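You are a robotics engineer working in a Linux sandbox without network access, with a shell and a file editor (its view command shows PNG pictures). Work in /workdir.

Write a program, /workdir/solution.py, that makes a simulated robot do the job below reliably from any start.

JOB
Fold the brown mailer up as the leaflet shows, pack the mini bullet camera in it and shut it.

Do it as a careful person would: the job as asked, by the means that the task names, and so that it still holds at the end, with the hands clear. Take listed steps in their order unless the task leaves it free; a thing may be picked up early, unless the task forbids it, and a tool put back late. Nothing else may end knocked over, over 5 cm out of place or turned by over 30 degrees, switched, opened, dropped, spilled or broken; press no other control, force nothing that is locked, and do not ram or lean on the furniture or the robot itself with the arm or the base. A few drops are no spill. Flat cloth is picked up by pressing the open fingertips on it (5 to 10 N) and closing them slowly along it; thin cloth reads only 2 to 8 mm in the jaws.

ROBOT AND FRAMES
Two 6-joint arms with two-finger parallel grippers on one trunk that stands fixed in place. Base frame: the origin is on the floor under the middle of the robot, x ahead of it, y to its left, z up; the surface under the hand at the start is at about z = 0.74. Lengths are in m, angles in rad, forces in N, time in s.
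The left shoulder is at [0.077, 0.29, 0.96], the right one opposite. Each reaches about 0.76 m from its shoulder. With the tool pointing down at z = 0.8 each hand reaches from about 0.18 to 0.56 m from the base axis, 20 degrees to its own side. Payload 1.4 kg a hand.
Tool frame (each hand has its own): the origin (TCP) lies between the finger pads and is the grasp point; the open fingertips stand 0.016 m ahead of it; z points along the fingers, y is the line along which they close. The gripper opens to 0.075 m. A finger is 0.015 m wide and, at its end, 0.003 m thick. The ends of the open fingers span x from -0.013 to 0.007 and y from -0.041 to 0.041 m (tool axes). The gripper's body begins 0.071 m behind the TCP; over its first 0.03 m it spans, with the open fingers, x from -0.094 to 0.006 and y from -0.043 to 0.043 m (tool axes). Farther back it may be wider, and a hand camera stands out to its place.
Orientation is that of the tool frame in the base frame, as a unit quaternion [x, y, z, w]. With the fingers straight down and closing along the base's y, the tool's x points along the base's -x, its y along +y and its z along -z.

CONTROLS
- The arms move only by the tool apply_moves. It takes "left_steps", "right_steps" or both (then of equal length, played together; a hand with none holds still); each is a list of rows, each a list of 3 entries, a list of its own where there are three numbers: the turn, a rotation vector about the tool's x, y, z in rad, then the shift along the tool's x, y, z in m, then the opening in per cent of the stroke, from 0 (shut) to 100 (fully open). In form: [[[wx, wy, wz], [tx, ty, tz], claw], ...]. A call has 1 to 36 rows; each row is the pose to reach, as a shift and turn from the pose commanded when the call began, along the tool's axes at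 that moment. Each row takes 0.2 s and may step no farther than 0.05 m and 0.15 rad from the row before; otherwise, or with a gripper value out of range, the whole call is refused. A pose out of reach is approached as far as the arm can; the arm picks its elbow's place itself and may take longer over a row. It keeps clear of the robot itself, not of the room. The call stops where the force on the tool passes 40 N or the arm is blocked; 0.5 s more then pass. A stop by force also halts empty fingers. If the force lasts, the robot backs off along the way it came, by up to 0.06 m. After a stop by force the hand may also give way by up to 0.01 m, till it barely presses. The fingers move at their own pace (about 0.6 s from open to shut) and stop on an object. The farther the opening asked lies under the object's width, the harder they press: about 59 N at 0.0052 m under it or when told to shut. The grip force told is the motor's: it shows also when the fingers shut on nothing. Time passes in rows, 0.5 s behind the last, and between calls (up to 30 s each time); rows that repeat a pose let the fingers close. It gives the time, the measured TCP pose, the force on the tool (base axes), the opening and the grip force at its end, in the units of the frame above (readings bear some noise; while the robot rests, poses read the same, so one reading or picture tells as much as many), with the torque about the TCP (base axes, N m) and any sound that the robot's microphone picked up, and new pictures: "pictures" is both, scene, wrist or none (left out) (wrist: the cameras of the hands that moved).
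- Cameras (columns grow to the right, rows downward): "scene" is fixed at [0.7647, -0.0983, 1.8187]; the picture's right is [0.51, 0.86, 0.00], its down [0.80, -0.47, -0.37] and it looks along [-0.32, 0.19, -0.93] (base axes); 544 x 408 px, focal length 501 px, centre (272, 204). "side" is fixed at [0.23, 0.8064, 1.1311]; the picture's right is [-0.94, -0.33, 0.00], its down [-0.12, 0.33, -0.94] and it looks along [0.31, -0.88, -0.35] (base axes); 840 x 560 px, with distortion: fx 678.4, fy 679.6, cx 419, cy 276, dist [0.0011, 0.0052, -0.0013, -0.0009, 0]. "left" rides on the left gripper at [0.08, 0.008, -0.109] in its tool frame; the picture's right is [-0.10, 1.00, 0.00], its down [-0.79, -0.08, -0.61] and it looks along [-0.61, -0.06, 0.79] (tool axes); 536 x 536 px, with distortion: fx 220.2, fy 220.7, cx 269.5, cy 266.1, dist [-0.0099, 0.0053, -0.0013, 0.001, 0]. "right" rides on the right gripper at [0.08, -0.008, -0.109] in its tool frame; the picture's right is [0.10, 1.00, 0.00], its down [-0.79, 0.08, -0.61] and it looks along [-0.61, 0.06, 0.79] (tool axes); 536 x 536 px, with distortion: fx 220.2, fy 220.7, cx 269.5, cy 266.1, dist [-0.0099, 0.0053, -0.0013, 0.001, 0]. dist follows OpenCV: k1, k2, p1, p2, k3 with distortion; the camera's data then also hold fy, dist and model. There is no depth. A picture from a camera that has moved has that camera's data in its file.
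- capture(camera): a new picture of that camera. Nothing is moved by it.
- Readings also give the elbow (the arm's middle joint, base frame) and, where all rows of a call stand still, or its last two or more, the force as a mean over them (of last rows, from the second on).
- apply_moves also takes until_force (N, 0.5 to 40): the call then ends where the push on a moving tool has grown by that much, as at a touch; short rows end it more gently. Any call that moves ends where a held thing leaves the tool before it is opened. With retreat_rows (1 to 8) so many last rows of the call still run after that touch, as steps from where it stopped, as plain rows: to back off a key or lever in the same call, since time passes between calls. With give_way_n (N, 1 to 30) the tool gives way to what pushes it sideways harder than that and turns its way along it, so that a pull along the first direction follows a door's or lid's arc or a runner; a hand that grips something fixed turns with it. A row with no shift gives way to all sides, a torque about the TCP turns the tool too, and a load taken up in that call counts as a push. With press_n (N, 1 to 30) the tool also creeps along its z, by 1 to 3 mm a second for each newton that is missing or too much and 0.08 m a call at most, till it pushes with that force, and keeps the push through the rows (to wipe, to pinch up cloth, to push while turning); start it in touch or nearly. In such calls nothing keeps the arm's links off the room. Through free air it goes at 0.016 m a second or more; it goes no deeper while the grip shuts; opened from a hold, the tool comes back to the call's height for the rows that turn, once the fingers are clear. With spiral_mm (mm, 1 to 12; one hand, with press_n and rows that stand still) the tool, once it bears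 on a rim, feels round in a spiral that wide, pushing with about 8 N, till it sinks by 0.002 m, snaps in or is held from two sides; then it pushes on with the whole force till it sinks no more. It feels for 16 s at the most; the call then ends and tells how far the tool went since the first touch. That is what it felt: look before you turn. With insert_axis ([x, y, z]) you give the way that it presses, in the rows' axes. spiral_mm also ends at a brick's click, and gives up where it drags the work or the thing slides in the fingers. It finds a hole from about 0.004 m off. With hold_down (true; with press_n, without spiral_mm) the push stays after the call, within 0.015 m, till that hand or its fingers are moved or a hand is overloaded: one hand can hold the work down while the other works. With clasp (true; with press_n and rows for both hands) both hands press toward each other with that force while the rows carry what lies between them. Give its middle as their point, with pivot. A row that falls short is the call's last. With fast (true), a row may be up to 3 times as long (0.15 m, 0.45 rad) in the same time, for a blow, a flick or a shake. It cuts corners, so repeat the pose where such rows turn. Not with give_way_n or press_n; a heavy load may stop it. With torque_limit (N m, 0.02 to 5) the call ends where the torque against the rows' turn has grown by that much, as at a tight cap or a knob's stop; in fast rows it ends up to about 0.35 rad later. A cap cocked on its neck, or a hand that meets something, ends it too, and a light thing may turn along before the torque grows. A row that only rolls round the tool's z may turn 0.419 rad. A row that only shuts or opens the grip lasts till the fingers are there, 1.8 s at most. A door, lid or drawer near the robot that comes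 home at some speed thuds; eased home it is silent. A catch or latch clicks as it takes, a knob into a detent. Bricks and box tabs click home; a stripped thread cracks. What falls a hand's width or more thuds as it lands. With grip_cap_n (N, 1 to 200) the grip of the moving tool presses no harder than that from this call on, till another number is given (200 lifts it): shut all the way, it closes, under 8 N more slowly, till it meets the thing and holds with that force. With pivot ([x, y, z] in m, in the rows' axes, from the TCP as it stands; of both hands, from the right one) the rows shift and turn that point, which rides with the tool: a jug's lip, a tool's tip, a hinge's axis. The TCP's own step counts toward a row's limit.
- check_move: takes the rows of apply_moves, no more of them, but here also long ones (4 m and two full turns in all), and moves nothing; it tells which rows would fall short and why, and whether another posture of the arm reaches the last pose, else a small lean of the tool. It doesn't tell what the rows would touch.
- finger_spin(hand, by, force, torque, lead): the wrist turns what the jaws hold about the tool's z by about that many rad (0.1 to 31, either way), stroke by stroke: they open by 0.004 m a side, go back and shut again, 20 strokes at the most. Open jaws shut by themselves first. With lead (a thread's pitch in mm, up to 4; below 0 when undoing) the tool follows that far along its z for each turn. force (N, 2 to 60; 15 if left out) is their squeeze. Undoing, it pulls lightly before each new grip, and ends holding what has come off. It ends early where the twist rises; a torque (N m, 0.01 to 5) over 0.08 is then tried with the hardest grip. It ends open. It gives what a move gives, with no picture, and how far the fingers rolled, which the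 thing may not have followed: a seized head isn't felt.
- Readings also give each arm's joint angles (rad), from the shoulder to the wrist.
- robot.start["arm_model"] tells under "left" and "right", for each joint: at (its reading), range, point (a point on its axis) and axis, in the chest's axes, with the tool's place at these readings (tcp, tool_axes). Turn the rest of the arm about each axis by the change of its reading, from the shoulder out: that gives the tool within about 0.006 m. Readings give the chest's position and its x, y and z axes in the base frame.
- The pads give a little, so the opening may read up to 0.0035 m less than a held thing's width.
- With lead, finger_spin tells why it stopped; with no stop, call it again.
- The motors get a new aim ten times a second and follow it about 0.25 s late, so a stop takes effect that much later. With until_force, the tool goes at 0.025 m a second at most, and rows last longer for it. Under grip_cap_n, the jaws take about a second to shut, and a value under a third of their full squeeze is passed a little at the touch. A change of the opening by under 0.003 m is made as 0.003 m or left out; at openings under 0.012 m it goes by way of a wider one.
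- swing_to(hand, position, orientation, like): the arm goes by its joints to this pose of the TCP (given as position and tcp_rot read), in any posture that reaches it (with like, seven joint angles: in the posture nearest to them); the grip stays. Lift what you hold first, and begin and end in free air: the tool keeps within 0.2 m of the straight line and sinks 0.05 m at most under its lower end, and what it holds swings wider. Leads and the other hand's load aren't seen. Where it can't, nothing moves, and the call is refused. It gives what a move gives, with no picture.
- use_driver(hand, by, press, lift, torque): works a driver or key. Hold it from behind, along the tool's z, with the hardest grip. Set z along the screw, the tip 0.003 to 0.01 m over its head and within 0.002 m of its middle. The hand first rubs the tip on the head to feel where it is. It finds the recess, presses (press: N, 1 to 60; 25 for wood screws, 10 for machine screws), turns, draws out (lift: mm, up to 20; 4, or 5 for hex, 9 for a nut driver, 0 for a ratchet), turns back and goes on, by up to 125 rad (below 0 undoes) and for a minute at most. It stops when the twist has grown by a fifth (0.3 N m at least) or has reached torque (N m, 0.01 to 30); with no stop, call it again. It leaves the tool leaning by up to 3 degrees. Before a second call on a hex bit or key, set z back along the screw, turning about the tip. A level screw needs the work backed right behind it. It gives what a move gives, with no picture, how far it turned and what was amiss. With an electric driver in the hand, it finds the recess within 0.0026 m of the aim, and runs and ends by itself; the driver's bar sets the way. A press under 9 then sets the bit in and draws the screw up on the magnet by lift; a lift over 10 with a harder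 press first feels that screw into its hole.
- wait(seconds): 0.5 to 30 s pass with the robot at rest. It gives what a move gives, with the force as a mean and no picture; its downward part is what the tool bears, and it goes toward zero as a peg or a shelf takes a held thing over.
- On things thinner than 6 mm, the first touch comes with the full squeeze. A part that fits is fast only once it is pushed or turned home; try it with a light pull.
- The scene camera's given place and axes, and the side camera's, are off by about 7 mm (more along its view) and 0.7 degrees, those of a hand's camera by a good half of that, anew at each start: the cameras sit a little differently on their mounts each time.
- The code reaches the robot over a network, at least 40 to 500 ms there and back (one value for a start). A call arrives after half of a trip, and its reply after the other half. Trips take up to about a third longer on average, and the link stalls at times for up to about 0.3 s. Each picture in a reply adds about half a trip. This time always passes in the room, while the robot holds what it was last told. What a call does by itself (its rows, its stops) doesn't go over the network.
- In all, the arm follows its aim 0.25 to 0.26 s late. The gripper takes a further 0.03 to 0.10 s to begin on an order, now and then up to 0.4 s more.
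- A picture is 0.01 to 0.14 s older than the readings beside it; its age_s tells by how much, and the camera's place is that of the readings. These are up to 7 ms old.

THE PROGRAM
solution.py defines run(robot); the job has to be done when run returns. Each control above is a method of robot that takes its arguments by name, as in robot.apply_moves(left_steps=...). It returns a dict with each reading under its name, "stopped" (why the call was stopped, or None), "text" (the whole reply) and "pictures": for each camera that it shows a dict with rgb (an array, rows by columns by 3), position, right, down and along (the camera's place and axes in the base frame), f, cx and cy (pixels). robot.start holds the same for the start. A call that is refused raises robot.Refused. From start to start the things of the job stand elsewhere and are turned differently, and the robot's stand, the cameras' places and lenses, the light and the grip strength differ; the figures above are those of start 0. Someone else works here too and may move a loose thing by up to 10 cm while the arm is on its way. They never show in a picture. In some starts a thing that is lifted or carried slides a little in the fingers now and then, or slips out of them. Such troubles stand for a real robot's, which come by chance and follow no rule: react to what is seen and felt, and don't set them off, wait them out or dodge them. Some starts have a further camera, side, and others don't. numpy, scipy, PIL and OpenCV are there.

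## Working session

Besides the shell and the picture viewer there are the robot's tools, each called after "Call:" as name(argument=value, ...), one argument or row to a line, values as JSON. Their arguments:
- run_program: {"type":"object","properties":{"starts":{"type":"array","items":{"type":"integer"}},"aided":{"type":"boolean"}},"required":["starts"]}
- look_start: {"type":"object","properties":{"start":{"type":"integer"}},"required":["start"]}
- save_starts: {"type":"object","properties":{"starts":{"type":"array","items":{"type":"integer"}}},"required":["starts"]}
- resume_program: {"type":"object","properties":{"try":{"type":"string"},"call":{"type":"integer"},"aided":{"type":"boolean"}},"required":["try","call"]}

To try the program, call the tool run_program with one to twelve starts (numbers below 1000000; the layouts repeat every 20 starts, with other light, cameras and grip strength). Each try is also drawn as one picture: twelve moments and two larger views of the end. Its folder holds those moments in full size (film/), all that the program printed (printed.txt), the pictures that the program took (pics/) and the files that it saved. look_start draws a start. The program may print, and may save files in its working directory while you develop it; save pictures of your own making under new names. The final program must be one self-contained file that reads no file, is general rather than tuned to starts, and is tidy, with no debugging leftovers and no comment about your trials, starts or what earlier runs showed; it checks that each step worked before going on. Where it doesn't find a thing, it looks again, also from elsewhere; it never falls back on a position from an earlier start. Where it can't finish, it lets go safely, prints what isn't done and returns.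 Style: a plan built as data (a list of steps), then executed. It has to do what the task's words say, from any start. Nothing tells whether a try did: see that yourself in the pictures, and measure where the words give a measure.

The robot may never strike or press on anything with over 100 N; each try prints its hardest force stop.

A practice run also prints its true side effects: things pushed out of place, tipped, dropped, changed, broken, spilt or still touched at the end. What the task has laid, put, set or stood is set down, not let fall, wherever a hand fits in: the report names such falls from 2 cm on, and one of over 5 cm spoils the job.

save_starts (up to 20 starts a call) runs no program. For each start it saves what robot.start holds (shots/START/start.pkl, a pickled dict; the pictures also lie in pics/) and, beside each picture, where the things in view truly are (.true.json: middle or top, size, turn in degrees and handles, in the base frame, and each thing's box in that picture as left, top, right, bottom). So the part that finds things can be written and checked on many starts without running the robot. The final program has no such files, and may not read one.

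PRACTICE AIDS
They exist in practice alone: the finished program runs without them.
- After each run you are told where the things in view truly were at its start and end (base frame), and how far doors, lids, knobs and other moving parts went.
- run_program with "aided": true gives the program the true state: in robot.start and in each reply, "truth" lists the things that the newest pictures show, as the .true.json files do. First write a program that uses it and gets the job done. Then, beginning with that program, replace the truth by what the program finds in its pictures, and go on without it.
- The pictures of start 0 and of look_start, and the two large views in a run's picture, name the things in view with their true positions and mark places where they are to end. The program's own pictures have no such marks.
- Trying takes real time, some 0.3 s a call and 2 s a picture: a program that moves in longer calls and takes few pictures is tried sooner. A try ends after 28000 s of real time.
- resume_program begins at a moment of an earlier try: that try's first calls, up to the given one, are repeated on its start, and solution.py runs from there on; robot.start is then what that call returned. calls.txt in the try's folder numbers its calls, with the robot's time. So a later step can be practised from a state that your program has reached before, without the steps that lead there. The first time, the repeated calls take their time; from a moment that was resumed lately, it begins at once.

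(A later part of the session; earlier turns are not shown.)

```bash
cd /workdir && ls && wc -l src/*.py && cat src/e_job.py
```

```text
__pycache__
dev
pics
runs
shots
solution.py
src
start0
  497 src/a_core.py
  403 src/b_sight.py
  362 src/d_steps.py
  512 src/e_job.py
 1774 total
# ---------------------------------------------------------------- the job

RAISING, RAISED, BENCH = np.array([(350, 80, 42), (355, 30, 0), (425, 20, -2)], float)     # x, y, heading
ANYWHERE, NEAR, CLOSE_BY = np.inf, (40, 45, 20), (25, 25, 7)     # how far from the bench the mailer may be
LOCKED = {'front wall': 89, 'back wall': 89.5, '{} front ear': 90, '{} back ear': 90, '{} outer wall': 90, '{} wall top': 86, '{} inner wall': 94}
ASIDE = shift(420, -420, TABLE_Z)


def hovering(x, y, z):
    return Aim(shift(x, y, z) @ DOWN, STROKE)


class Job:
    def __init__(self, robot):
        self.arms = Arms(robot)
        self.eyes = Eyes(self.arms)
        self.item = None            # the bullet camera's frame, where it was last seen
        self.taken = None           # while it is carried: the ways that put it back
        self.holding = None         # the hand that holds the mailer, and the function that lays out its ways
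        self.held = {}              # those ways
        self.choice = {}            # what was chosen for the ways that were laid out last
        self.resting = set()
        self.clicks = dict.fromkeys(SIDES, 0)
        self.worked = dict.fromkeys(SIDES)      # what was last done to each side
        self.attempt = 0            # how often the present step has been tried before
        self.pressed = 0            # how often the lid has been

    @property
    def mailer(self):
        return self.eyes.belief.mailer

    def angle(self, name):
        return self.eyes.belief[name][0]

    def is_at(self, station, within):
        return np.all(np.abs(self.eyes.belief['mailer'] - station) < within)

    def variant(self, *values):
        """Another of these at each try of a step."""
        return values[self.attempt % len(values)]

    # ---- looking and getting there

    def look(self, *outcomes, slid=4.0, hands=SIDES):
        self.eyes.look([*self.eyes.fixed, *hands], slid, outcomes or [{}])

    def look_across(self, side, *outcomes):
        """Looks from low beside the mailer, where a gap under the lid shows best."""
        s = SIDES[side]
        self.rest(OTHER[side])
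        self.travel(side, Aim(shift(*self.mailer.frame[:3, 3] + (-20, s * 190, 100)) @ turn(z=-s * 90) @ DOWN, STROKE))
        self.look(*outcomes, hands=[side])

    def correct(self, side):
        self.arms.correct(side, np.radians(self.eyes.belief[f'{side} joints']))

    def travel(self, side, goal, load=0.0):
        other = OTHER[side]
        self.resting.discard(side)
        self.correct(side)
        self.arms.travel(side, goal, Obstacles(FURNITURE + self.mailer.blocks(), balls(other, self.arms.arm[other].aim, True), load))

    def rest(self, side):
        if side not in self.resting:
            self.travel(side, hovering(360, 310 * SIDES[side], 920))
            self.resting.add(side)

    def approach(self, side, make, see=None, **choices):
        """Goes above a place of work, looks from there, and lays out the hand's ways from what it sees."""
        for _ in range(4):
            self.choice = easiest(side, partial(make, self.mailer), **choices)
            self.travel(side, *make(self.mailer, **self.choice)['above'])
            (see or partial(self.look, slid=1.5, hands=[side]))()
            self.correct(side)
            ways = make(self.mailer, **self.choice)
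            if gap(self.arms.tool(side), ways['above'][0].tool)[0] < 20:
                self.arms.move(side, ways['above'], rest=0)
                return ways
        raise Trouble('things keep moving')

    def grasp(self, side, ways, force=200):
        self.arms.move(side, ways['reach'], pace=12)
        self.arms.move(side, ways['shut'], pace=100, rest=3, grip=force)

    def prepare(self, side, make):
        """Has the hand that does no work hold the mailer in the given way, or else rest."""
        if self.holding != (side, make):
            self.let_go()
            self.rest(OTHER[side] if make else side)
            if make:
                self.hold(side, make)

    def hold(self, side, make):
        self.held = self.approach(side, partial(make, side=side))
        self.holding = side, make
        if 'land' in self.held:
            self.arms.press(side, *self.held['land'])
        else:
            self.grasp(side, self.held)
            self.arms.move(side, self.held['rise'])
        self.look({'back wall': 86} if make is upright_ways else {}, hands=[OTHER[side]])

    def let_go(self):
        if self.holding:
            side = self.holding[0]
            self.rest(OTHER[side])
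            self.arms.move(side, self.held.get('open', []) + self.held['leave'], pace=25)
            if self.holding[1] is upright_ways and not any(self.clicks.values()):
                self.eyes.expect('back wall', 68, 6)
            self.holding = None

    def back_off(self):
        """Sets down what is carried and frees both hands, the one that holds the mailer last."""
        if self.taken:
            with suppress(Trouble):
                self.travel('right', *self.taken['lifted'], load=ITEM[1] / 2)
            self.put_item(self.taken)
        for side in sorted(SIDES, key=lambda side: bool(self.holding) and side == self.holding[0]):
            if self.holding and side == self.holding[0]:
                with suppress(Trouble):
                    self.let_go()
            if side not in self.resting:
                self.arms.withdraw(side)
                with suppress(Trouble):
                    self.rest(side)
        self.holding = None

    def recover(self):
        """Frees the hands and looks anew, if need be from other places."""
        self.back_off()
        for side, y in ((None, 0), ('left', 130), ('right', -110), ('left', 30)):
            with suppress(Trouble):
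                if side:
                    self.rest(OTHER[side])
                    self.travel(side, hovering(320, y, 990))
                return self.look(slid=10)
        raise Trouble('the mailer is not found')

    # ---- the bullet camera

    def survey(self, _):
        dx, dy = self.variant((0, 0), (-30, 50), (25, -40), (-30, -40))
        for side in ('right', 'left'):
            self.arms.travel(side, hovering(340 + dx, (340 + dy) * SIDES[side], 950), Obstacles(FURNITURE))
        earlier = dict(zip(SIDES, self.eyes.take(SIDES)))
        self.eyes.find_blank('scene', 240, 60)
        x, y, _ = self.eyes.belief['mailer']
        x, y = np.clip(x + 10, 320, 390) + dx, np.clip(y + 70, 180, 310) + dy
        for side, across in (('left', y), ('right', y - 310)):
            self.travel(side, hovering(x, across, 950))
            self.eyes.find_blank(side, 60, 10, earlier[side])
        if 'side' in self.eyes.fixed:
            try:
                self.eyes.find_blank('side', 40, 5)
            except Trouble:
                self.eyes.fixed.remove('side')
        self.find_item()

    def find_item(self):
        for y in (None, -200, -400, -30):
            if y:
                self.rest('left')
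                self.travel('right', hovering(390, y, 950))
            self.eyes.take(['scene', 'right'])
            frame = self.eyes.item((440, -200), 330, 0.72)
            if frame is not None:
                self.item = frame
                return
        raise Trouble('the bullet camera is not seen')

    def see_item(self):
        self.eyes.take(['right'])
        frame = self.eyes.item(self.item[:2, 3], 42, 0.33)
        if frame is None:
            return self.find_item()
        self.item = frame @ turn(z=180 * round((heading(self.item) - heading(frame)) / 180))

    def take_item(self, side, **choices):
        """Lifts the camera a little; tells the hand's attitude to it."""
        def make(_, half, **attitude):
            return item_ways(self.item @ turn(z=half), **attitude)

        ways = self.approach(side, make, self.see_item, half=(0, 180), **choices)
        self.grasp(side, ways, 30)
        if not self.has_item():
            raise Trouble('the bullet camera is not between the fingers')
        self.taken = ways
        self.arms.move(side, ways['lifted'])
        return {name: self.choice[name] for name in choices}

    def put_item(self, ways):
        """Takes the camera to a place and sets it down, unless it has slipped out on the way."""
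        self.arms.move('right', ways['lifted'], pace=30)
        if self.has_item():
            self.arms.move('right', [ways['shut'][0].moved(z=-1)], pace=10)
            self.arms.move('right', ways['reach'], rest=3)
        self.taken = None
        self.arms.move('right', ways['above'])

    def set_aside(self, side):
        attitude = self.take_item(side, tilt=(0, 15, 30, -15, -30), flip=(1, -1), lean=(0, -10, 10))
        here = self.arms.arm[side].aim

        def make(half):
            ways = item_ways(ASIDE @ turn(z=half), **attitude)
            return {**ways, 'lifted': [here.toward(ways['lifted'][0], part) for part in np.linspace(0.1, 1, 10)]}

        self.put_item(make(**easiest(side, make, half=(0, 180, 25, -25, 155, -155))))
        self.item = ASIDE
        self.see_item()

    def pack(self, side):
        def inside():
            return self.mailer.frame @ shift(2, 0, CARD) @ turn(z=-8)

        attitude = self.take_item(side, tilt=(25,), flip=(1,), lean=(-10,))
        beside = item_ways(shift(y=-180) @ inside(), **attitude)['lifted'][0]
        self.arms.move(side, [beside], pace=30, rest=0)
        self.travel(side, *item_ways(inside(), lift=85, **attitude)['lifted'], load=ITEM[1] / 2)
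        self.look(hands=[side])
        self.correct(side)
        self.item = inside()
        self.put_item(item_ways(self.item, opening=56, lift=85, **attitude))
        self.see_item()
        self.look()

    def has_item(self):
        return self.arms.width('right') > ITEM[0] - 12

    def is_aside(self):
        return self.item[1, 3] < -350

    def is_packed(self):
        """The camera lies inside, clear of where the lid's flaps go down."""
        corners = place(inverse(self.mailer.frame) @ self.item, [ITEM * (x, y, 0) for x, y in product((-0.5, 0.5), repeat=2)])
        return np.all((corners[:, :2] > (-42, -78)) & (corners[:, :2] < (58, 78)))

    # ---- the folds

    def pinch_up(self, side, name, along, lean, flips, squeeze):
        arms = self.arms
        make = partial(pinch_ways, name=name, along=along, press=self.variant(27, 27, 23, 30, 21))
        ways = self.approach(side, make, lean=(lean, lean - 6, lean - 12), tilt=(0, -10, 10, -20, 20), flip=flips)
        higher = arms.press(side, *ways['land'])
        ways = {key: [replace(goal, tool=shift(z=higher) @ goal.tool) for goal in way] for key, way in ways.items()}
        with suppress(Trouble):     # a finger that slips off the edge may stop the arm
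            arms.move(side, ways['shut'], pace=100, rest=3, grip=squeeze)
            if arms.width(side) > 30:
                arms.move(side, ways['roll'])
                arms.move(side, ways['unroll'], pace=30)
        arms.move(side, ways['leave'], pace=30)
        self.look({name: max(self.angle(name), 20)}, slid=8)

    def drag(self, side):
        ways = self.approach(side, partial(drag_ways, station=RAISING), high=(45, 20), angle=(50, 60, 70, 80), tilt=(0, -10, 10, -15, 20))
        self.grasp(side, ways)
        for part in ('carry', 'ease', 'open', 'leave'):
            self.arms.move(side, ways[part], rest=2)
        x, y, _ = place(ways['ease'][0].tool, TIP) - place(turn(z=RAISING[2]), (78, 100, 0))
        self.eyes.expect('mailer', (x, y, RAISING[2]), 10)
        self.look({'left back ear': 50}, slid=12)

    def raise_back(self, side):
        arms, other = self.arms, OTHER[side]
        ways = self.approach(side, partial(raise_ways, station=RAISED, final=BENCH + (10, -2, 5), angle=70, tilt=42, flip=-1))
        self.grasp(side, ways)
        arms.move(side, ways['slide'])
        self.eyes.expect('mailer', RAISED, 8)
        self.look({'back wall': 30, 'left back ear': 70}, slid=10, hands=[other])
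        floor = self.approach(other, partial(floor_ways, side=other, u=-28, v=-10, tilt=25, lean=-10, press=20))
        arms.press(other, *floor['land'])
        arms.move(side, ways['rise'])
        arms.move(other, [floor['leave'][0].moved(*away) for away in ((0, 0, 0), (-30, -40, 70), (-50, -150, 120))])
        arms.move(side, ways['over'])
        arms.settle(side, 16, 2)
        arms.move(side, ways['ease'])
        arms.move(side, ways['open'], rest=3)
        arms.move(side, ways['leave'])
        self.eyes.expect('mailer', BENCH, 10)
        self.look({'back wall': 66, 'left back ear': 18}, slid=12)

    def raise_front(self, side, most, force):
        arms = self.arms
        ways = self.approach(side, partial(front_wall_ways, most=most))
        arms.follow(side, ways['reach'], 2)
        arms.move(side, ways['lift'], pace=10)
        if arms.miss(side) > 20:
            raise Trouble('the finger is caught')
        arms.move(side, ways['sweep'])
        arms.follow(side, ways['flatten'], force)
        arms.settle(side, force, 2)
        arms.move(side, ways['leave'], pace=25)
        self.look({'front wall': 87, 'left front ear': -15, 'right front ear': -15})

    def sweep(self, side, make, bent, most=12.0):
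        ways = self.approach(side, partial(make, side=side))
        self.arms.move(side, ways['reach'], pace=12)
        self.arms.move(side, ways['sweep'], pace=12 if 'squeeze' in ways else 20)
        if most:
            self.arms.settle(side, most)
        if 'squeeze' in ways:
            self.arms.move(side, ways['squeeze'], pace=12, rest=2, grip=200)
        self.arms.move(side, ways['leave'], pace=25)
        self.look(bent)

    def nudge(self, side, angle):
        beyond = angle + (angle - self.angle('front wall')) / 2
        self.sweep(side, partial(nudge_ways, angle=beyond), {'front wall': angle}, most=0)

    def roll(self, side):
        arms, other, names = self.arms, OTHER[side], [f'{side} {name}' for name in SIDE_CREASES]
        ways = self.approach(side, partial(roll_ways, side=side))
        rest, clicks = {name: self.angle(name) for name in names}, arms.clicks
        flat = rest[names[0]] < 24
        if flat:
            arms.move(other, self.held['tip'], pace=10)
        arms.move(side, ways['reach'], pace=15)
        if flat:
            arms.move(other, self.held['level'], pace=10)
            self.look(dict(zip(names, (11, 6, 6))), hands=[side])
            if self.angle(names[0]) < 5 or not 80 < self.angle('back wall') < 93:
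                raise Trouble('the mailer has slipped')
            self.correct(side)
            ways = roll_ways(self.mailer.folded(rest), side)
        arms.move(side, ways['sweep'], pace=10, grip=200)
        if arms.miss(side) < 18:
            arms.move(side, ways['squeeze'], pace=10)
            arms.move(side, ways['work in'], pace=10)
        arms.move(side, ways['open'], rest=2)
        arms.move(side, ways['leave'])
        self.worked[side] = 'rolled'
        self.clicks[side] += arms.clicks - clicks
        self.look(*(dict(zip(names, angles)) for angles in ((90, 78, 102), (55, 47, 67))))

    def seat(self, side):
        arms, clicks = self.arms, self.arms.clicks
        u = self.variant(0, 22, -22)
        ways = self.approach(side, partial(seat_ways, side=side, press=8, u=u))
        higher = arms.press(side, *ways['land'])
        for press in (18, 26, 34):
            goal = seat_ways(self.mailer, side, press, u)['land'][0]
            arms.move(side, [replace(goal, tool=shift(z=higher) @ goal.tool)], rest=2)
            if press > 20 and self.clicks[side] + arms.clicks - clicks >= 2:
                break
        arms.move(side, ways['leave'])
        self.worked[side] = 'pressed'
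        self.clicks[side] += arms.clicks - clicks
        if self.clicks[side] >= 2:
            for name, angle in LOCKED.items():
                self.eyes.belief.lock(name.format(side), angle)
        self.look(*({f'{side} {name}': angle for name, angle in zip(SIDE_CREASES, angles)} for angles in ((90, 84, 96), (55, 47, 67))))

    def set_straight(self, within):
        """Slides the mailer back to where both hands reach all of it."""
        for _ in range(2):
            if self.is_at(BENCH, within):
                return
            self.prepare('right', None)
            ways = self.approach('left', partial(carry_ways, station=BENCH), grip=handles(self.mailer))
            self.grasp('left', ways)
            self.arms.move('left', ways['carry'])
            self.arms.settle('left', 4)
            self.arms.move('left', ways['open'], rest=3)
            self.arms.move('left', ways['leave'])
            self.eyes.expect('mailer', BENCH, 8)
            self.look(slid=10)

    def twist(self, side, grip, least, most, lid):
        ways = self.approach(side, partial(twist_ways, grip=grip, least=least, most=most, lid=lid))
        self.grasp(side, ways)
        for part in ('bend', 'ease', 'open', 'leave'):
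            self.arms.move(side, ways[part], rest=2)
        self.look({grip.panel: set_by(most), 'lid': -3})

    def close(self, side):
        arms, other = self.arms, OTHER[side]
        ways = self.approach(side, close_ways, along=(28, 45), tilt=(40, 50, 30))
        choice, rest, self.pressed = self.choice, {name: self.angle(name) for name in ('lid', 'tuck flap')}, 0
        arms.move(side, ways['reach'], pace=12)
        for part, keys in CLOSE.items():
            lid, tuck = max(keys[-1][0], rest['lid']), keys[-1][1]
            arms.follow(side, ways[part], 6)
            self.look({'lid': lid, 'tuck flap': tuck}, {'lid': lid + 10, 'tuck flap': 80})
            if self.angle('lid') < lid - 14 or self.angle('tuck flap') < 96:
                raise Trouble('the tuck flap has got away')
            if not self.holding:
                self.hold(other, rim_ways)
            self.correct(side)
            ways = close_ways(self.mailer.folded(rest), **choice)
        arms.move(side, ways['press'], pace=10)
        arms.move(side, ways['leave'], pace=10)
        self.eyes.expect('lid', 85, 5)
        self.let_go()
        self.look_across(side, {'lid': 86, 'tuck flap': 92}, {'lid': 50, 'tuck flap': 85})

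    def is_shut(self, least):
        return self.angle('lid') > least and self.angle('tuck flap') > 70

    def press_lid(self, side):
        ways = self.approach(side, partial(lid_ways, press=min(13 + 6 * self.pressed, 25)))
        self.arms.move(side, ways['reach'], pace=8, rest=3)
        self.arms.move(side, ways['leave'])
        self.pressed += 1
        self.look_across(side, {'lid': 90, 'tuck flap': 90})


# ---------------------------------------------------------------- the plan

@dataclass
class Step:
    goal: str
    hand: str
    act: callable
    done: callable
    hold: callable = None   # how the other hand holds the mailer meanwhile
    within: tuple = CLOSE_BY
    back: int = 0           # how many steps to go back when it fails
    tries: int = 3
    needed: bool = True


def bent(name, least, most=180):
    return lambda job: least < job.angle(name) < most


def ear_step(side, wall):
    name = f'{side} {wall} ear'
    most, leaning = {'front': (148, 78), 'back': (160, 54)}[wall]
    make = partial(ear_ways, wall=wall, most=most)
    return Step(f'fold the {name} in', side, partial(Job.sweep, make=make, bent={name: 82, f'{wall} wall': leaning}), bent(name, 70),
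                floor_ways, tries=4)


def side_steps(side, hold):
    return [Step(f'roll the {side} side over its ears', side, Job.roll,
                 lambda job: job.clicks[side] or job.worked[side] == 'rolled' and job.angle(f'{side} outer wall') > 82,
                 hold, back=int(hold is upright_ways), tries=8),
            Step(f'click the {side} tabs into their slots', side, Job.seat,
                 lambda job: job.worked[side] == 'pressed' and job.clicks[side] >= 2, None if hold is upright_ways else hold, NEAR, back=1, tries=5)]


def wing_steps(side):
    name, s = f'{side} lid wing', SIDES[side]
    twist = partial(Job.twist, grip=Grip(side, name, 22, -12 * s, 32 * s, -s), least=20, most=95, lid=0)
    return [Step(f'bend the {name}', side, twist, bent(name, 33), steady_ways),
            Step(f'crease the {name} square', side, partial(Job.sweep, make=wing_ways, bent={name: 87}, most=0), bent(name, 76), steady_ways, back=1)]


PLAN = [
    Step('find the blank and the bullet camera', 'left', Job.survey, lambda job: job.item is not None, within=ANYWHERE, tries=4),
    Step('set the bullet camera aside', 'right', Job.set_aside, Job.is_aside, within=ANYWHERE, tries=5),
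    Step('lift the left back ear', 'left', partial(Job.pinch_up, name='left back ear', along=6, lean=42, flips=(-1, 1), squeeze=9),
         bent('left back ear', 19), within=ANYWHERE, tries=8),
    Step('draw the blank within reach of both hands', 'left', Job.drag,
         lambda job: job.is_at(RAISING, (55, 35, 10)) and job.angle('left back ear') > 32, within=ANYWHERE, back=1, tries=4),
    Step('raise the back wall', 'left', Job.raise_back, bent('back wall', 48), within=ANYWHERE, back=2),
    Step('lift the front wall', 'left', partial(Job.pinch_up, name='front wall', along=-40, lean=33, flips=(1,), squeeze=11),
         bent('front wall', 14), within=NEAR, tries=10),
    Step('raise the front wall', 'left', partial(Job.raise_front, most=157, force=24), bent('front wall', 74), middle_ways, NEAR, back=1, tries=4),
    Step('crease the front wall further', 'left', partial(Job.raise_front, most=162, force=28), bent('front wall', 86), middle_ways, NEAR,
         tries=2, needed=False),
    Step('lean the front wall out, clear of its ears', 'left', partial(Job.nudge, angle=78), bent('front wall', 0, 85), floor_ways, tries=2, needed=False),
    ear_step('left', 'front'),
    ear_step('left', 'back'),
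    ear_step('right', 'front'),
    ear_step('right', 'back'),
    Step('set the front wall upright', 'right', partial(Job.nudge, angle=88.5), bent('front wall', 85.5, 90.5), floor_ways, needed=False),
    *side_steps('left', upright_ways),
    *side_steps('right', steady_ways),
    Step('pack the bullet camera', 'right', Job.pack, Job.is_packed, tries=5),
    Step('bend the tuck flap', 'left', partial(Job.twist, grip=Grip('left', 'tuck flap', 28, 40, -50), least=0, most=110, lid=-30),
         bent('tuck flap', 40), steady_ways),
    *wing_steps('left'),
    *wing_steps('right'),
    Step('lower the lid with its flaps inside', 'left', Job.close, partial(Job.is_shut, least=64), within=ANYWHERE, tries=5),
    Step('press the lid home', 'left', Job.press_lid, lambda job: job.pressed and job.is_shut(86), within=ANYWHERE, back=1, tries=4),
]


def execute(job, plan):
    """Does each step that is not done yet. Returns the steps that are left."""
    tried, number = [0] * len(plan), 0
    with suppress(Trouble, job.arms.robot.Refused):
        while number < len(plan):
            step = plan[number]
            spent = tried[number] == step.tries
            if step.done(job) or spent and not step.needed:
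                number += 1
                continue
            if spent:
                break
            job.attempt = tried[number]
            tried[number] += 1
            try:
                job.set_straight(step.within)
                job.prepare(OTHER[step.hand], step.hold)
                step.act(job, step.hand)
            except (Trouble, job.arms.robot.Refused) as trouble:
                print(f'{step.goal}: {trouble}')
                job.recover()
            if not step.done(job):
                number -= step.back
    return plan[number:]


def run(robot):
    job = Job(robot)
    left = execute(job, PLAN)
    with suppress(Trouble, robot.Refused):
        job.back_off()
    for step in left:
        print('not done:', step.goal)
```

```bash
cd /workdir && cat src/b_sight.py
```

```text
# ---------------------------------------------------------------- seeing

CREASES = list(PANELS)[1:]
WIDE = [name for name in CREASES if PANELS[name].length > 10]       # the panels whose angle can be seen
ITEM = np.array([42.0, 92.0, 42.0])     # the bullet camera, lying along its y
BROWNER = 0.29          # log(red / blue) of the card over that of the table
FINGER_END = np.array([5.0, 2.2, 15.0])     # what a hand's camera sees of a shut fingertip
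UNKNOWNS = {'mailer': (100, 100, 30), **dict.fromkeys(CREASES, (0.5,)),
            **{f'{side} joints': (1, 1, 2, 3, 2, 2) for side in SIDES},
            **dict.fromkeys(SIDES, (2.5, 2.5, 5.5, 0.3, 0.3, 0.3)), **dict.fromkeys(('scene', 'side'), (5, 5, 11, 0.5, 0.5, 0.5))}
SLOTS = {name: slice(end - len(doubts), end) for (name, doubts), end in zip(UNKNOWNS.items(), np.cumsum([*map(len, UNKNOWNS.values())]))}


def lineage(name):
    return [name] + lineage(PANELS[name].parent) if name else []


def unit(vectors):
    return vectors / np.linalg.norm(vectors, axis=-1, keepdims=True)


class Slabs:
    """The panels as convex solids on the flat blank, with points along their edges."""

    def __init__(self, spacing=6.0):
        planes, edges = [], []
        up = np.array([0.0, 0.0, 1.0])
        for number, panel in enumerate(PANELS.values()):
            corners = np.c_[panel.outline, np.zeros(len(panel.outline))]
            own = [(*up, -CARD), (*-up, 0)]
            for first, last in zip(corners, np.roll(corners, -1, axis=0)):
                along, count = unit(last - first), round(np.linalg.norm(last - first) / spacing)
                outward = np.cross(along, up)
                outward *= np.sign(outward @ (first - corners.mean(axis=0)))
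                own.append((*outward, -outward @ first))
                for part, (height, face) in product((np.arange(count) + 0.5) / max(count, 1), ((CARD, up), (0, -up))):
                    point = first + part * (last - first) + height * up
                    if point[0] > -111 or abs(point[1]) > 13:       # not in the thumb notch
                        edges.append((number, point, along, outward, face))
            planes.append(own + own[:1] * (10 - len(own)))
        self.planes = np.array(planes)
        self.panel, self.points, self.along, self.outward, self.face = map(np.array, zip(*edges))

    def first_hit(self, frames, eye, points):
        """Where the rays from the eye through these points first meet card, in parts of the way to each point."""
        planes = (self.planes @ np.linalg.inv(frames)).astype(np.float32)
        height = (planes @ np.r_[eye, 1]).astype(np.float32)[..., None]
        slope = planes[..., :3] @ (points - eye).T.astype(np.float32) + 1e-9
        crossing = -height / slope
        enter, leave = np.where(slope < 0, crossing, 0).max(axis=1), np.where(slope > 0, crossing, np.inf).min(axis=1)
        return np.where(enter < leave, enter, np.inf).min(axis=0)


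SLABS = Slabs()
MOVED_BY = np.array([[name not in CREASES or name in lineage(panel) for name, doubts in UNKNOWNS.items() for _ in doubts] for panel in PANELS])


class Belief:
    """What is known of the mailer, the joints' offsets and the cameras' seats, with its covariance."""

    def __init__(self, values=None, covariance=None):
        doubts = np.concatenate(list(UNKNOWNS.values()))
        self.values = np.zeros(len(doubts)) if values is None else values.copy()
        self.covariance = np.diag(doubts ** 2) if covariance is None else covariance.copy()

    def __getitem__(self, name):
        return self.values[SLOTS[name]]

    def changed(self, name, value):
        other = Belief(self.values, self.covariance)
        other.values[SLOTS[name]] = value
        return other

    def loosen(self, name, doubt):
        self.covariance[SLOTS[name], SLOTS[name]] += np.eye(len(self[name])) * np.square(doubt)

    def bending(self, bent):
        """The belief after these creases were bent to about these angles, and the others shaken."""
        other = Belief(self.values, self.covariance)
        for name in filter(self.is_free, CREASES):
            other[name][:] = bent.get(name, self[name])
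            other.loosen(name, 15 if name in bent and name in WIDE else 1.5)
        return other

    def lock(self, name, angle):
        """Takes a crease as fast at this angle from now on."""
        self[name][:] = angle
        self.covariance[SLOTS[name]] = self.covariance[:, SLOTS[name]] = 0
        self.loosen(name, 0.01)

    def is_free(self, name):
        return self.doubt(name)[0] > 0.02

    def doubt(self, name):
        return np.sqrt(np.diag(self.covariance)[SLOTS[name]])

    @property
    def mailer(self):
        x, y, yaw = self['mailer']
        return Mailer(shift(x, y, TABLE_Z) @ turn(z=yaw), {'floor': 0.0, **{name: self[name][0] for name in CREASES}})

    def arm_joints(self, side, reading):
        return backward(side, read_tool(reading, side)) + np.radians(self[f'{side} joints'])


def spin(point, axis):
    """The twist of one degree about a line."""
    return np.radians(np.r_[axis, np.cross(point, axis)])


@dataclass
class Edges:
    """Points on the edges that a camera should see."""
    panel: np.ndarray
    points: np.ndarray
    pixels: np.ndarray
    normals: np.ndarray     # in the picture, away from the panel
    outer: np.ndarray       # True where no card lies behind


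class View:
    def __init__(self, name, reading):
        picture = reading['pictures'][name]
        self.name, self.reading = name, reading
        self.focal = np.array([picture['f'], picture.get('fy', picture['f'])])
        self.centre = np.array([picture['cx'], picture['cy']])
        self.said = rigid(np.multiply(picture['position'], 1000), np.c_[picture['right'], picture['down'], picture['along']])
        matrix = np.vstack([np.c_[np.diag(self.focal), self.centre], (0, 0, 1)])
        rgb = cv2.undistort(picture['rgb'], matrix, np.array(picture.get('dist', np.zeros(5)), float))
        rgb = cv2.GaussianBlur(rgb.astype(np.float32), (0, 0), 0.7) + 8
        self.light = np.log(rgb.mean(axis=2))
        self.brown = np.log(rgb[..., 0] / rgb[..., 2])
        self.light -= np.percentile(self.light, 85)
        self.brown = (self.brown - np.percentile(self.brown[self.light > -0.25], 15)) / BROWNER
        dark = (self.light < -0.65) & (cv2.blur(self.brown, (3, 3)) < 0.35)
        self.blind = cv2.dilate(cv2.morphologyEx(dark.astype(np.uint8), cv2.MORPH_OPEN, np.ones((4, 4))), np.ones((7, 7))).astype(np.float32)
        self.blind[:4] = self.blind[-4:] = self.blind[:, :4] = self.blind[:, -4:] = 1

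    def frame(self, belief):
        seat = self.said @ shift(*belief[self.name][:3]) @ turn(*belief[self.name][3:])
        if self.name not in SIDES:
            return seat
        return chain(self.name, belief.arm_joints(self.name, self.reading))[0] @ inverse(read_tool(self.reading, self.name)) @ seat

    def project(self, frame, points):
        own = place(inverse(frame), points)
        return own[..., :2] / np.maximum(own[..., 2:], 1) * self.focal + self.centre

    @staticmethod
    def sample(layer, pixels, outside=0.0):
        flat = pixels.reshape(len(pixels), -1, 2).astype(np.float32)
        return cv2.remap(layer, flat, None, cv2.INTER_LINEAR, borderValue=outside).reshape(pixels.shape[:-1])

    def behind_arms(self, belief, eye, points):
        hands = {side: Aim(chain(side, belief.arm_joints(side, self.reading))[0], self.reading[f'{side}_width'] * 1000) for side in SIDES}
        arms = np.vstack([balls(side, hand, True) for side, hand in hands.items() if side != self.name])
        toward, rays = arms[:, :3] - eye, unit(points - eye)
        depth = rays @ toward.T
        near = (toward ** 2).sum(axis=1) - depth ** 2 < arms[:, 3] ** 2
        return np.any(near & (depth > 0) & (depth < np.linalg.norm(points - eye, axis=1)[:, None]), axis=1)

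    def edges(self, belief):
        frame, mailer = self.frame(belief), belief.mailer
        eye, frames = frame[:3, 3], np.array([mailer.carried(name) for name in PANELS])
        axes = frames[SLABS.panel, :3, :3]
        points, along, outward, face = (np.einsum('nij,nj->ni', axes, part) for part in (SLABS.points, SLABS.along, SLABS.outward, SLABS.face))
        points += frames[SLABS.panel, :3, 3]
        sight, pixels = unit(points - eye), self.project(frame, points)
        rim = ((outward * sight).sum(axis=1) * (face * sight).sum(axis=1) < 0) & (self.sample(self.blind, pixels, 1) < 0.5)
        rim &= (np.abs((along * sight).sum(axis=1)) < 0.95) & ~self.behind_arms(belief, eye, points)
        panel, points, pixels, along, sight, away = (part[rim] for part in (SLABS.panel, points, pixels, along, sight, outward + face))
        across = unit(np.cross(along, sight))
        across *= np.sign((across * away).sum(axis=1))[:, None]
        beyond = (SLABS.first_hit(frames, eye, points + 2.5 * across) - 1) * np.linalg.norm(points - eye, axis=1)
        normals = unit(self.project(frame, points + along) - pixels)[:, ::-1] * (1, -1)
        normals *= np.sign((normals * (self.project(frame, points + across) - pixels)).sum(axis=1))[:, None]
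        return Edges(*(part[beyond > 9] for part in (panel, points, pixels, normals, np.isinf(beyond))))

    def contrasts(self, edges, reach):
        """How much the picture looks like each edge (0 to 1), every half pixel across it."""
        steps = np.arange(-2 * reach - 3, 2 * reach + 4) / 2
        tangents = edges.normals[:, ::-1] * (1, -1)
        grid = edges.pixels[:, None, None] + steps[:, None, None] * edges.normals[:, None, None] + np.array([[-1.5], [0], [1.5]]) * tangents[:, None, None]
        brown, light, blind = (self.sample(layer, grid).mean(axis=2) for layer in (self.brown, self.light, self.blind))
        strength = np.where(edges.outer[:, None], (brown[:, :-6] - brown[:, 6:]) / 0.5, np.abs(light[:, :-6] - light[:, 6:]) / 0.16)
        return steps[3:-3], np.tanh(np.maximum(strength, 0)) * (blind[:, 3:-3] < 0.5)

    def twists(self, belief):
        """How each unknown moves the card as seen from this camera."""
        mailer, frame = belief.mailer, self.frame(belief)
        twists = np.zeros((len(belief.values), 6))
        twists[SLOTS['mailer']] = [(0, 0, 0, 1, 0, 0), (0, 0, 0, 0, 1, 0), spin(mailer.frame[:3, 3], (0, 0, 1))]
        for name in CREASES:
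            crease = mailer.crease(name)
            twists[SLOTS[name]] = spin(crease[:3, 3], -crease[:3, 1])
        twists[SLOTS[self.name]] = [(0, 0, 0, *-axis) for axis in frame[:3, :3].T] + [spin(frame[:3, 3], -axis) for axis in frame[:3, :3].T]
        if self.name in SIDES:
            _, points, axes = chain(self.name, belief.arm_joints(self.name, self.reading))
            twists[SLOTS[f'{self.name} joints']] = [spin(point, -axis) for point, axis in zip(points, axes)]
        return twists

    def slopes(self, belief, points, normals):
        """How far points move along their normals in the picture, for each unknown; and the pixels to a mm there."""
        frame = self.frame(belief)
        own = place(inverse(frame), points)
        scaled = normals * self.focal / own[:, 2:]
        gradient = np.c_[scaled, -(scaled * own[:, :2]).sum(axis=1) / own[:, 2]] @ frame[:3, :3].T
        return np.c_[np.cross(points, gradient), gradient] @ self.twists(belief).T, self.focal[0] / own[:, 2]

    def matches(self, belief, reach):
        """The edges that are found near where they should be: slopes and misses in units of their noise, and weights."""
        edges = self.edges(belief)
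        if not len(edges.points):
            return np.zeros((0, len(belief.values))), np.zeros(0), np.zeros(0)
        slopes, scale = self.slopes(belief, edges.points, edges.normals)
        width = 1.5 + reach * scale[:, None]
        steps, contrast = self.contrasts(edges, int(min(width.max(), 50)) + 1)
        peaks = np.pad((contrast[:, 1:-1] >= contrast[:, :-2]) & (contrast[:, 1:-1] > contrast[:, 2:]), ((0, 0), (1, 1)))
        merit = contrast * peaks * np.maximum(1 - (steps / width) ** 2, 0)
        best, rows = merit.argmax(axis=1), np.arange(len(merit))
        found = merit[rows, best] > 0.3
        noise = np.hypot(0.5, scale * np.hypot(0.6, reach / 5))
        weights = np.where(edges.outer, 0.25, 0.1) * np.minimum(scale * 2, 1) * contrast[rows, best]
        return (slopes * MOVED_BY[edges.panel] / noise[:, None])[found], (steps[best] / noise)[found], weights[found]

    def marks(self, belief, slack=1.5):
        """For each edge point that should show, how well it does (-0.5 to 0.5)."""
        edges = self.edges(belief)
        if not len(edges.points):
            return edges, np.zeros(0)
        width = 1 + slack * self.focal[0] / place(inverse(self.frame(belief)), edges.points)[:, 2:]
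        steps, contrast = self.contrasts(edges, int(min(width.max(), 20)) + 1)
        return edges, (contrast * (np.abs(steps) <= width)).max(axis=1) - 0.5


def refine(prior, belief, views, reaches=(10, 6, 4, 2.5, 2.5)):
    """Fits the belief to the pictures, looking for each edge within so many mm, round by round."""
    known = np.linalg.inv(prior.covariance)
    for reach in reaches:
        slopes, misses, weights = (np.concatenate(part) for part in zip(*(view.matches(belief, reach) for view in views)))
        step = np.zeros(len(known))
        for _ in range(6):
            weighted = slopes.T * (weights / (1 + ((misses - slopes @ step) / 1.5) ** 2))
            information = known + weighted @ slopes
            step = np.linalg.solve(information, weighted @ misses + known @ (prior.values - belief.values))
        belief = Belief(belief.values + step, np.linalg.inv(information))
    return belief


def agreement(belief, views, slack=1.5):
    """The sum of all marks, and the part of the outline that shows where it should."""
    seen = [view.marks(belief, slack) for view in views]
    outline = np.concatenate([marks[edges.outer] for edges, marks in seen])
    return sum((marks - 0.25).sum() for _, marks in seen), (outline > 0).sum() / (len(outline) + 10)


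def scan(belief, views, name, expected, doubt):
    """Tries a crease at every angle that it may have."""
    def merit(angle):
        return agreement(belief.changed(name, angle), views, 3)[0] - 2 * np.log1p(((angle - expected) / doubt) ** 2)

    return belief.changed(name, max([belief[name][0], *np.arange(-45 if 'front ear' in name else -12, 91 if name == 'lid' else 112, 6.0)], key=merit))


def search(belief, views, span, turning):
    """Tries the mailer all over the table, within `span` of where it was, for brown inside its outline and none outside."""
    mailer = belief.mailer
    frames = np.array([mailer.carried(name) for name in PANELS])
    grid = np.array([*product(np.arange(-150, 310, 20.0), np.arange(-250, 251, 20.0), [CARD / 2])])
    inside = np.vstack([place(frame, grid[np.all(grid @ planes[:, :3].T + planes[:, 3] < 0, axis=1)]) for frame, planes in zip(frames, SLABS.planes)])
    ground = place(mailer.frame, grid)
    ground = ground[np.linalg.norm(ground[:, None, :2] - inside[:, :2], axis=2).min(axis=1) < 55]
    steps = np.arange(-span, span + 1, max(span / 16, 5))
    shifts, yaws = np.array([*product(steps, steps, [0])]), np.arange(-turning, turning + 1, 5)
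    merit = np.zeros((len(yaws), len(shifts)))
    for view in views:
        frame = view.frame(belief)
        outside = ground[np.isinf(SLABS.first_hit(frames, frame[:3, 3], ground))]
        points, signs = np.vstack([inside, outside]), np.r_[np.ones(len(inside)), -np.ones(len(outside))]
        card = cv2.GaussianBlur(np.clip(view.brown - 0.55, -0.4, 0.4) * (1 - view.blind), (0, 0), 1.5)
        for row, yaw in zip(merit, yaws):
            turned = place(mailer.frame @ turn(z=yaw) @ inverse(mailer.frame), points)
            row += view.sample(card, view.project(frame, turned + shifts[:, None])) @ signs
    yaw, best = np.unravel_index(merit.argmax(), merit.shape)
    return belief.changed('mailer', belief['mailer'] + (*shifts[best, :2], yaws[yaw]))


def seat_camera(belief, view, earlier):
    """Learns how a hand's camera sits from where it sees the open fingertips: they are what is dark from two places."""
    tool = chain(view.name, belief.arm_joints(view.name, view.reading))[0]
    tips = place(tool, [(FINGER_END + (0, view.reading[f'{view.name}_width'] * 500, 0)) * (1, s, 1) for s in (-1, 1)])
    misses, zoom, half = [], 4, 18
    for pixel in view.project(view.frame(belief), tips):
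        patch = np.exp(view.sample(np.maximum(view.light, earlier.light), pixel - half + np.mgrid[:2 * half * zoom, :2 * half * zoom].T / zoom))
        dark, bright = np.percentile(patch, (6, 60))
        count, blobs = cv2.connectedComponents((patch < (dark + bright) / 2).astype(np.uint8))
        rows, columns = np.nonzero(blobs == 1 + np.bincount(blobs[-1], minlength=max(count, 2))[1:].argmax())
        if bright < 1.6 * dark or not len(rows) or rows.min() < zoom:
            raise Trouble(f'the {view.name} fingertips do not stand out')
        end = rows < rows.min() + 2 * zoom
        misses += [columns[end].mean() / zoom - half, rows[end].mean() / zoom - half]
    slopes = np.zeros((4, len(belief.values)))
    slopes[:, SLOTS[view.name]] = view.slopes(belief, np.repeat(tips, 2, axis=0), np.tile(np.eye(2), (2, 1)))[0][:, SLOTS[view.name]]
    gain = belief.covariance @ slopes.T @ np.linalg.inv(slopes @ belief.covariance @ slopes.T + 0.5 ** 2 * np.eye(4))
    return Belief(belief.values + gain @ misses, belief.covariance - gain @ slopes @ belief.covariance)


def spot_item(belief, view, middle, span):
    """The likeliest frame for the bullet camera within `span` of a place, and how clearly it stands out (about 1 in full light).

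    Its white top is less brown than what lies beside it, all the way round.
    """
    cell, frame = 3, view.frame(belief)
    steps = np.arange(-span - 66, span + 67, cell)
    grid = np.stack([*np.meshgrid(steps, steps), np.zeros((len(steps),) * 2)], axis=-1)
    layer = np.clip(view.brown, np.interp(cv2.blur(view.light, (5, 5)), (-1.3, -0.8), (0.1, -0.6)), 0.7).astype(np.float32)
    best = (-1.0, None)
    for yaw in range(0, 180, 4):
        points = place(shift(*middle, TABLE_Z + ITEM[2] - 4) @ turn(z=yaw), grid)
        brown = view.sample(layer, view.project(frame, points))

        def patches(size, centres):
            return np.array([np.roll(cv2.blur(brown, size), (-y // cell, -x // cell), (0, 1)) for x, y in centres])

        inside = np.vstack([patches((3, 13), product((-12, 12), (-21, 21))), patches((9, 3), [(0, -39), (0, 39)])])
        outside = np.vstack([patches((3, 13), product((-24, 24), (-21, 21))), patches((9, 3), [(0, -54), (0, 54)])])
        marks = (outside - inside) / (np.abs(outside - inside) + 0.12)
        merit = (marks.mean(axis=0) + marks.min(axis=0) - inside.mean(axis=0)) / 2 - inside.std(axis=0)
        merit[(np.linalg.norm(grid, axis=2) > span) | (points[..., 0] > 640)] = -1
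        peak = np.unravel_index(merit.argmax(), merit.shape)
        if merit[peak] > best[0] and not view.behind_arms(belief, frame[:3, 3], points[peak][None])[0]:
            best = merit[peak], shift(*points[peak][:2], TABLE_Z) @ turn(z=yaw)
    return best[::-1]


def fit(prior, start, views, bent, reaches):
    """Refines a belief; creases that were bent, or whose edges do not show, are tried at other angles too."""
    belief = refine(prior, start, views, reaches)
    seen = [view.marks(belief) for view in views]
    panels, marks = np.concatenate([edges.panel for edges, _ in seen]), np.concatenate([marks for _, marks in seen])
    odd = sum((lineage(name) for number, name in enumerate(PANELS) if marks[panels == number].sum() < -2), [])
    prior = Belief(prior.values, prior.covariance)
    for name in filter(prior.is_free, WIDE):
        if name in odd and name not in bent:
            prior.loosen(name, 8)
        if name in odd or name in bent:
            belief = scan(belief, views, name, prior[name][0], prior.doubt(name)[0])
    return refine(prior, belief, views, (5, 3.5, 2.5, 2.5))


class Eyes:
    """Keeps the belief up to date."""

    def __init__(self, arms):
        self.arms = arms
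        self.belief = Belief().changed('mailer', (340, 150, 0))
        self.fixed = [name for name in ('scene', 'side') if name in arms.robot.start['pictures']]
        self.views = {}

    def take(self, names):
        self.views = {name: View(name, {**self.arms.reading, **self.arms.robot.capture(camera=name)}) for name in names}
        return list(self.views.values())

    def find_blank(self, name, span, turning, earlier=None):
        """The first sight of the flat blank in a camera, which also tells how that camera is off."""
        views = self.take([name])
        prior = seat_camera(self.belief, views[0], earlier) if name in SIDES else self.belief
        belief = refine(prior, search(prior, views, span, turning), views, (20, 12, 7, 4, 2.5, 2.5))
        if agreement(belief, views)[1] < 0.7:
            raise Trouble(f'the {name} camera does not show the blank')
        self.belief = belief

    def expect(self, name, value, doubt):
        self.belief = self.belief.changed(name, value)
        self.belief.loosen(name, doubt)

    def look(self, names, slid, outcomes):
        """Looks at the mailer, which may have slid by about so many mm; each outcome tells what angles its bent creases may have."""
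        views = self.take(names)
        self.belief.loosen('mailer', (slid, slid, slid / 2))
        for side in SIDES:
            self.belief.loosen(f'{side} joints', (0.15, 0.15, 0.2, 0.4, 0.4, 0.4))

        def best(fits):
            return max(fits, key=lambda fitted: agreement(fitted[0], views)[0])

        priors = [(self.belief.bending(bent), bent) for bent in outcomes]
        belief, prior, bent = best([(fit(prior, prior, views, bent, (6 + slid, 4 + slid / 2, 4)), prior, bent) for prior, bent in priors])
        self.belief = prior
        lost = Belief(prior.values, prior.covariance)
        lost.loosen('mailer', (100, 100, 30))
        for span, turning, enough in ((40, 15, 0.82), (130, 35, 0.82), (260, 60, 0.6)):
            if agreement(belief, views)[1] < enough:
                belief, = best([(belief,), (fit(lost, search(lost, views, span, turning), views, bent, (12 + span / 40, 7, 4)),)])
        if agreement(belief, views)[1] < 0.6:
            raise Trouble('the mailer is not seen clearly')
        self.belief = belief

    def item(self, middle, span, least):
        """The bullet camera in the latest pictures, or None."""
        found = [spot_item(self.belief, view, middle, span) for view in self.views.values() if view.name != 'side']
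        frame, merit = max(found, key=lambda pair: pair[1])
        return frame if merit > least else None
```

```bash
cd /workdir && cat dev/p.py && cat dev/show.py && cat dev/reg.py
```

```text
"""Perception dev helpers."""
exec(open('/workdir/dev/h.py').read())
import json
def truth_belief(things,b=None):
    b=b or Belief()
    for t in things:
        n=t['name'].replace('brown mailer ','')
        if n=='brown mailer': b=b.changed('mailer',[t['centre'][0]*1e3,t['centre'][1]*1e3,t['yaw']+90])
        elif 'now' in t: b=b.changed(n,t['now'])
    return b
def draw(view,b,size=420,half=None):
    p=view.reading['pictures'][view.name]; K=np.vstack([np.c_[np.diag(view.focal),view.centre],(0,0,1)])
    im=cv2.undistort(p['rgb'],K,np.array(p.get('dist',np.zeros(5)),float))[...,::-1]; im=(255*(im/255.)**.8).astype('u1'); im[view.blind>0]=im[view.blind>0]*.6+(70,0,0)
    e,m=view.marks(b); px=view.project(view.frame(b),b.mailer.corners()); H,W=im.shape[:2]; lo=np.clip(px.min(0)-15,0,[W,H]); hi=np.clip(px.max(0)+15,0,[W,H]); c=(lo+hi)/2; z=size/max((hi-lo).max(),60)
    im=cv2.warpAffine(im,np.array([[z,0,size/2-c[0]*z],[0,z,size/2-c[1]*z]]),(size,size),flags=cv2.INTER_CUBIC)
    for q,o,k in zip((e.pixels-c)*z+size/2,e.outer,m): cv2.circle(im,tuple(np.round(q*16).astype(int)),16,((0,200,0) if o else (255,255,0)) if k>0 else ((0,0,255) if o else (255,0,255)),-1,cv2.LINE_AA,4)
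    return im
def sheet(O,cols=4):
    O=O+[O[0]*0]*(-len(O)%min(cols,len(O))); cv2.imwrite('/workdir/dev/m.png',np.vstack([np.hstack(O[i:i+cols]) for i in range(0,len(O),cols)]))
def load(run):
    d=glob.glob('/workdir/runs/%s_start%s'%(*str(run).split('s'),'*')[:2])[0]
    L=pickle.load(open(d+'/log.pkl','rb')); L['dir']=d
    caps=[c for c in L['calls'] if c['k']=='capture']; F=sorted(f for f in glob.glob(d+'/pics/*.png') if not os.path.basename(f).startswith('000_'))
    F.sort(key=lambda f:int(os.path.basename(f).split('_')[0]))
    L['file']={c['o']['shot']:f for c,f in zip(caps,F[len(F)-len(caps):])}
    return L
def views_of(L,i):
    O=[]
    for n,r in L['looks'][i]['readings'].items():
        f=L['file'][r['shot']]; assert f.endswith(n+'.png'),(f,n)
        O.append(View(n,{**r,'pictures':{n:{**r['pictures'][n],'rgb':cv2.imread(f)[...,::-1].copy()}}}))
    return O
"""show.py run look... : the pictures of these looks with the fitted edges"""
exec(open('/workdir/dev/p.py').read())
L=load(sys.argv[1]); O=[]
for i in sys.argv[2:]:
    b=unplain(L['looks'][int(i)]['after'])
    for v in views_of(L,int(i)): im=draw(v,b,380); cv2.putText(im,'L%s %s'%(i,v.name),(3,12),0,.4,(0,255,255)); O.append(im)
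sheet(O,4)
"""reg.py runs... : replays the looks that follow a bend with the present code; prints the larger errors"""
exec(open('/workdir/dev/p.py').read())
from multiprocessing import Pool
def one(run):
    L=load(run); out=[]; E=[]
    for i,l in enumerate(L['looks']):
        if 'before' not in l or not l['truth'] or not any(l['bent']): continue
        V=views_of(L,i); b=unplain(l['before']); T=l['truth']
        if os.environ.get('NOSIDE'): V=[v for v in V if v.name!='side']
        for s in SIDES:
            if T.get(f'{s} wall top',[0])[0]>80.5 and T[f'{s} outer wall'][0]>85:
                for n,a in LOCKED.items(): b.lock(n.format(s),a)
        e=Eyes.__new__(Eyes); e.belief=b; e.take=lambda n:V
        try: e.look([],l['slid'],l['bent'])
        except Trouble: out.append('L%d unclear'%i); continue
        err={n:e.belief[n][0]-T[n][0] for n in WIDE if n in l['fresh'] and e.belief.is_free(n)}; E+=[min(abs(x),30) for n,x in err.items() if 'inner' not in n]
        bad={n:x for n,x in err.items() if abs(x)>(7 if 'inner' not in n else 15)}
        if bad: out.append('L%d '%i+' '.join('%s=%.0f%+.0f'%(short(n),T[n][0],x) for n,x in bad.items()))
    return run,np.mean(E),out
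if __name__=='__main__':
    for r,m,o in Pool(2).map(one,sys.argv[1:],1): print(r,'%.2f'%m,' | '.join(o))
```

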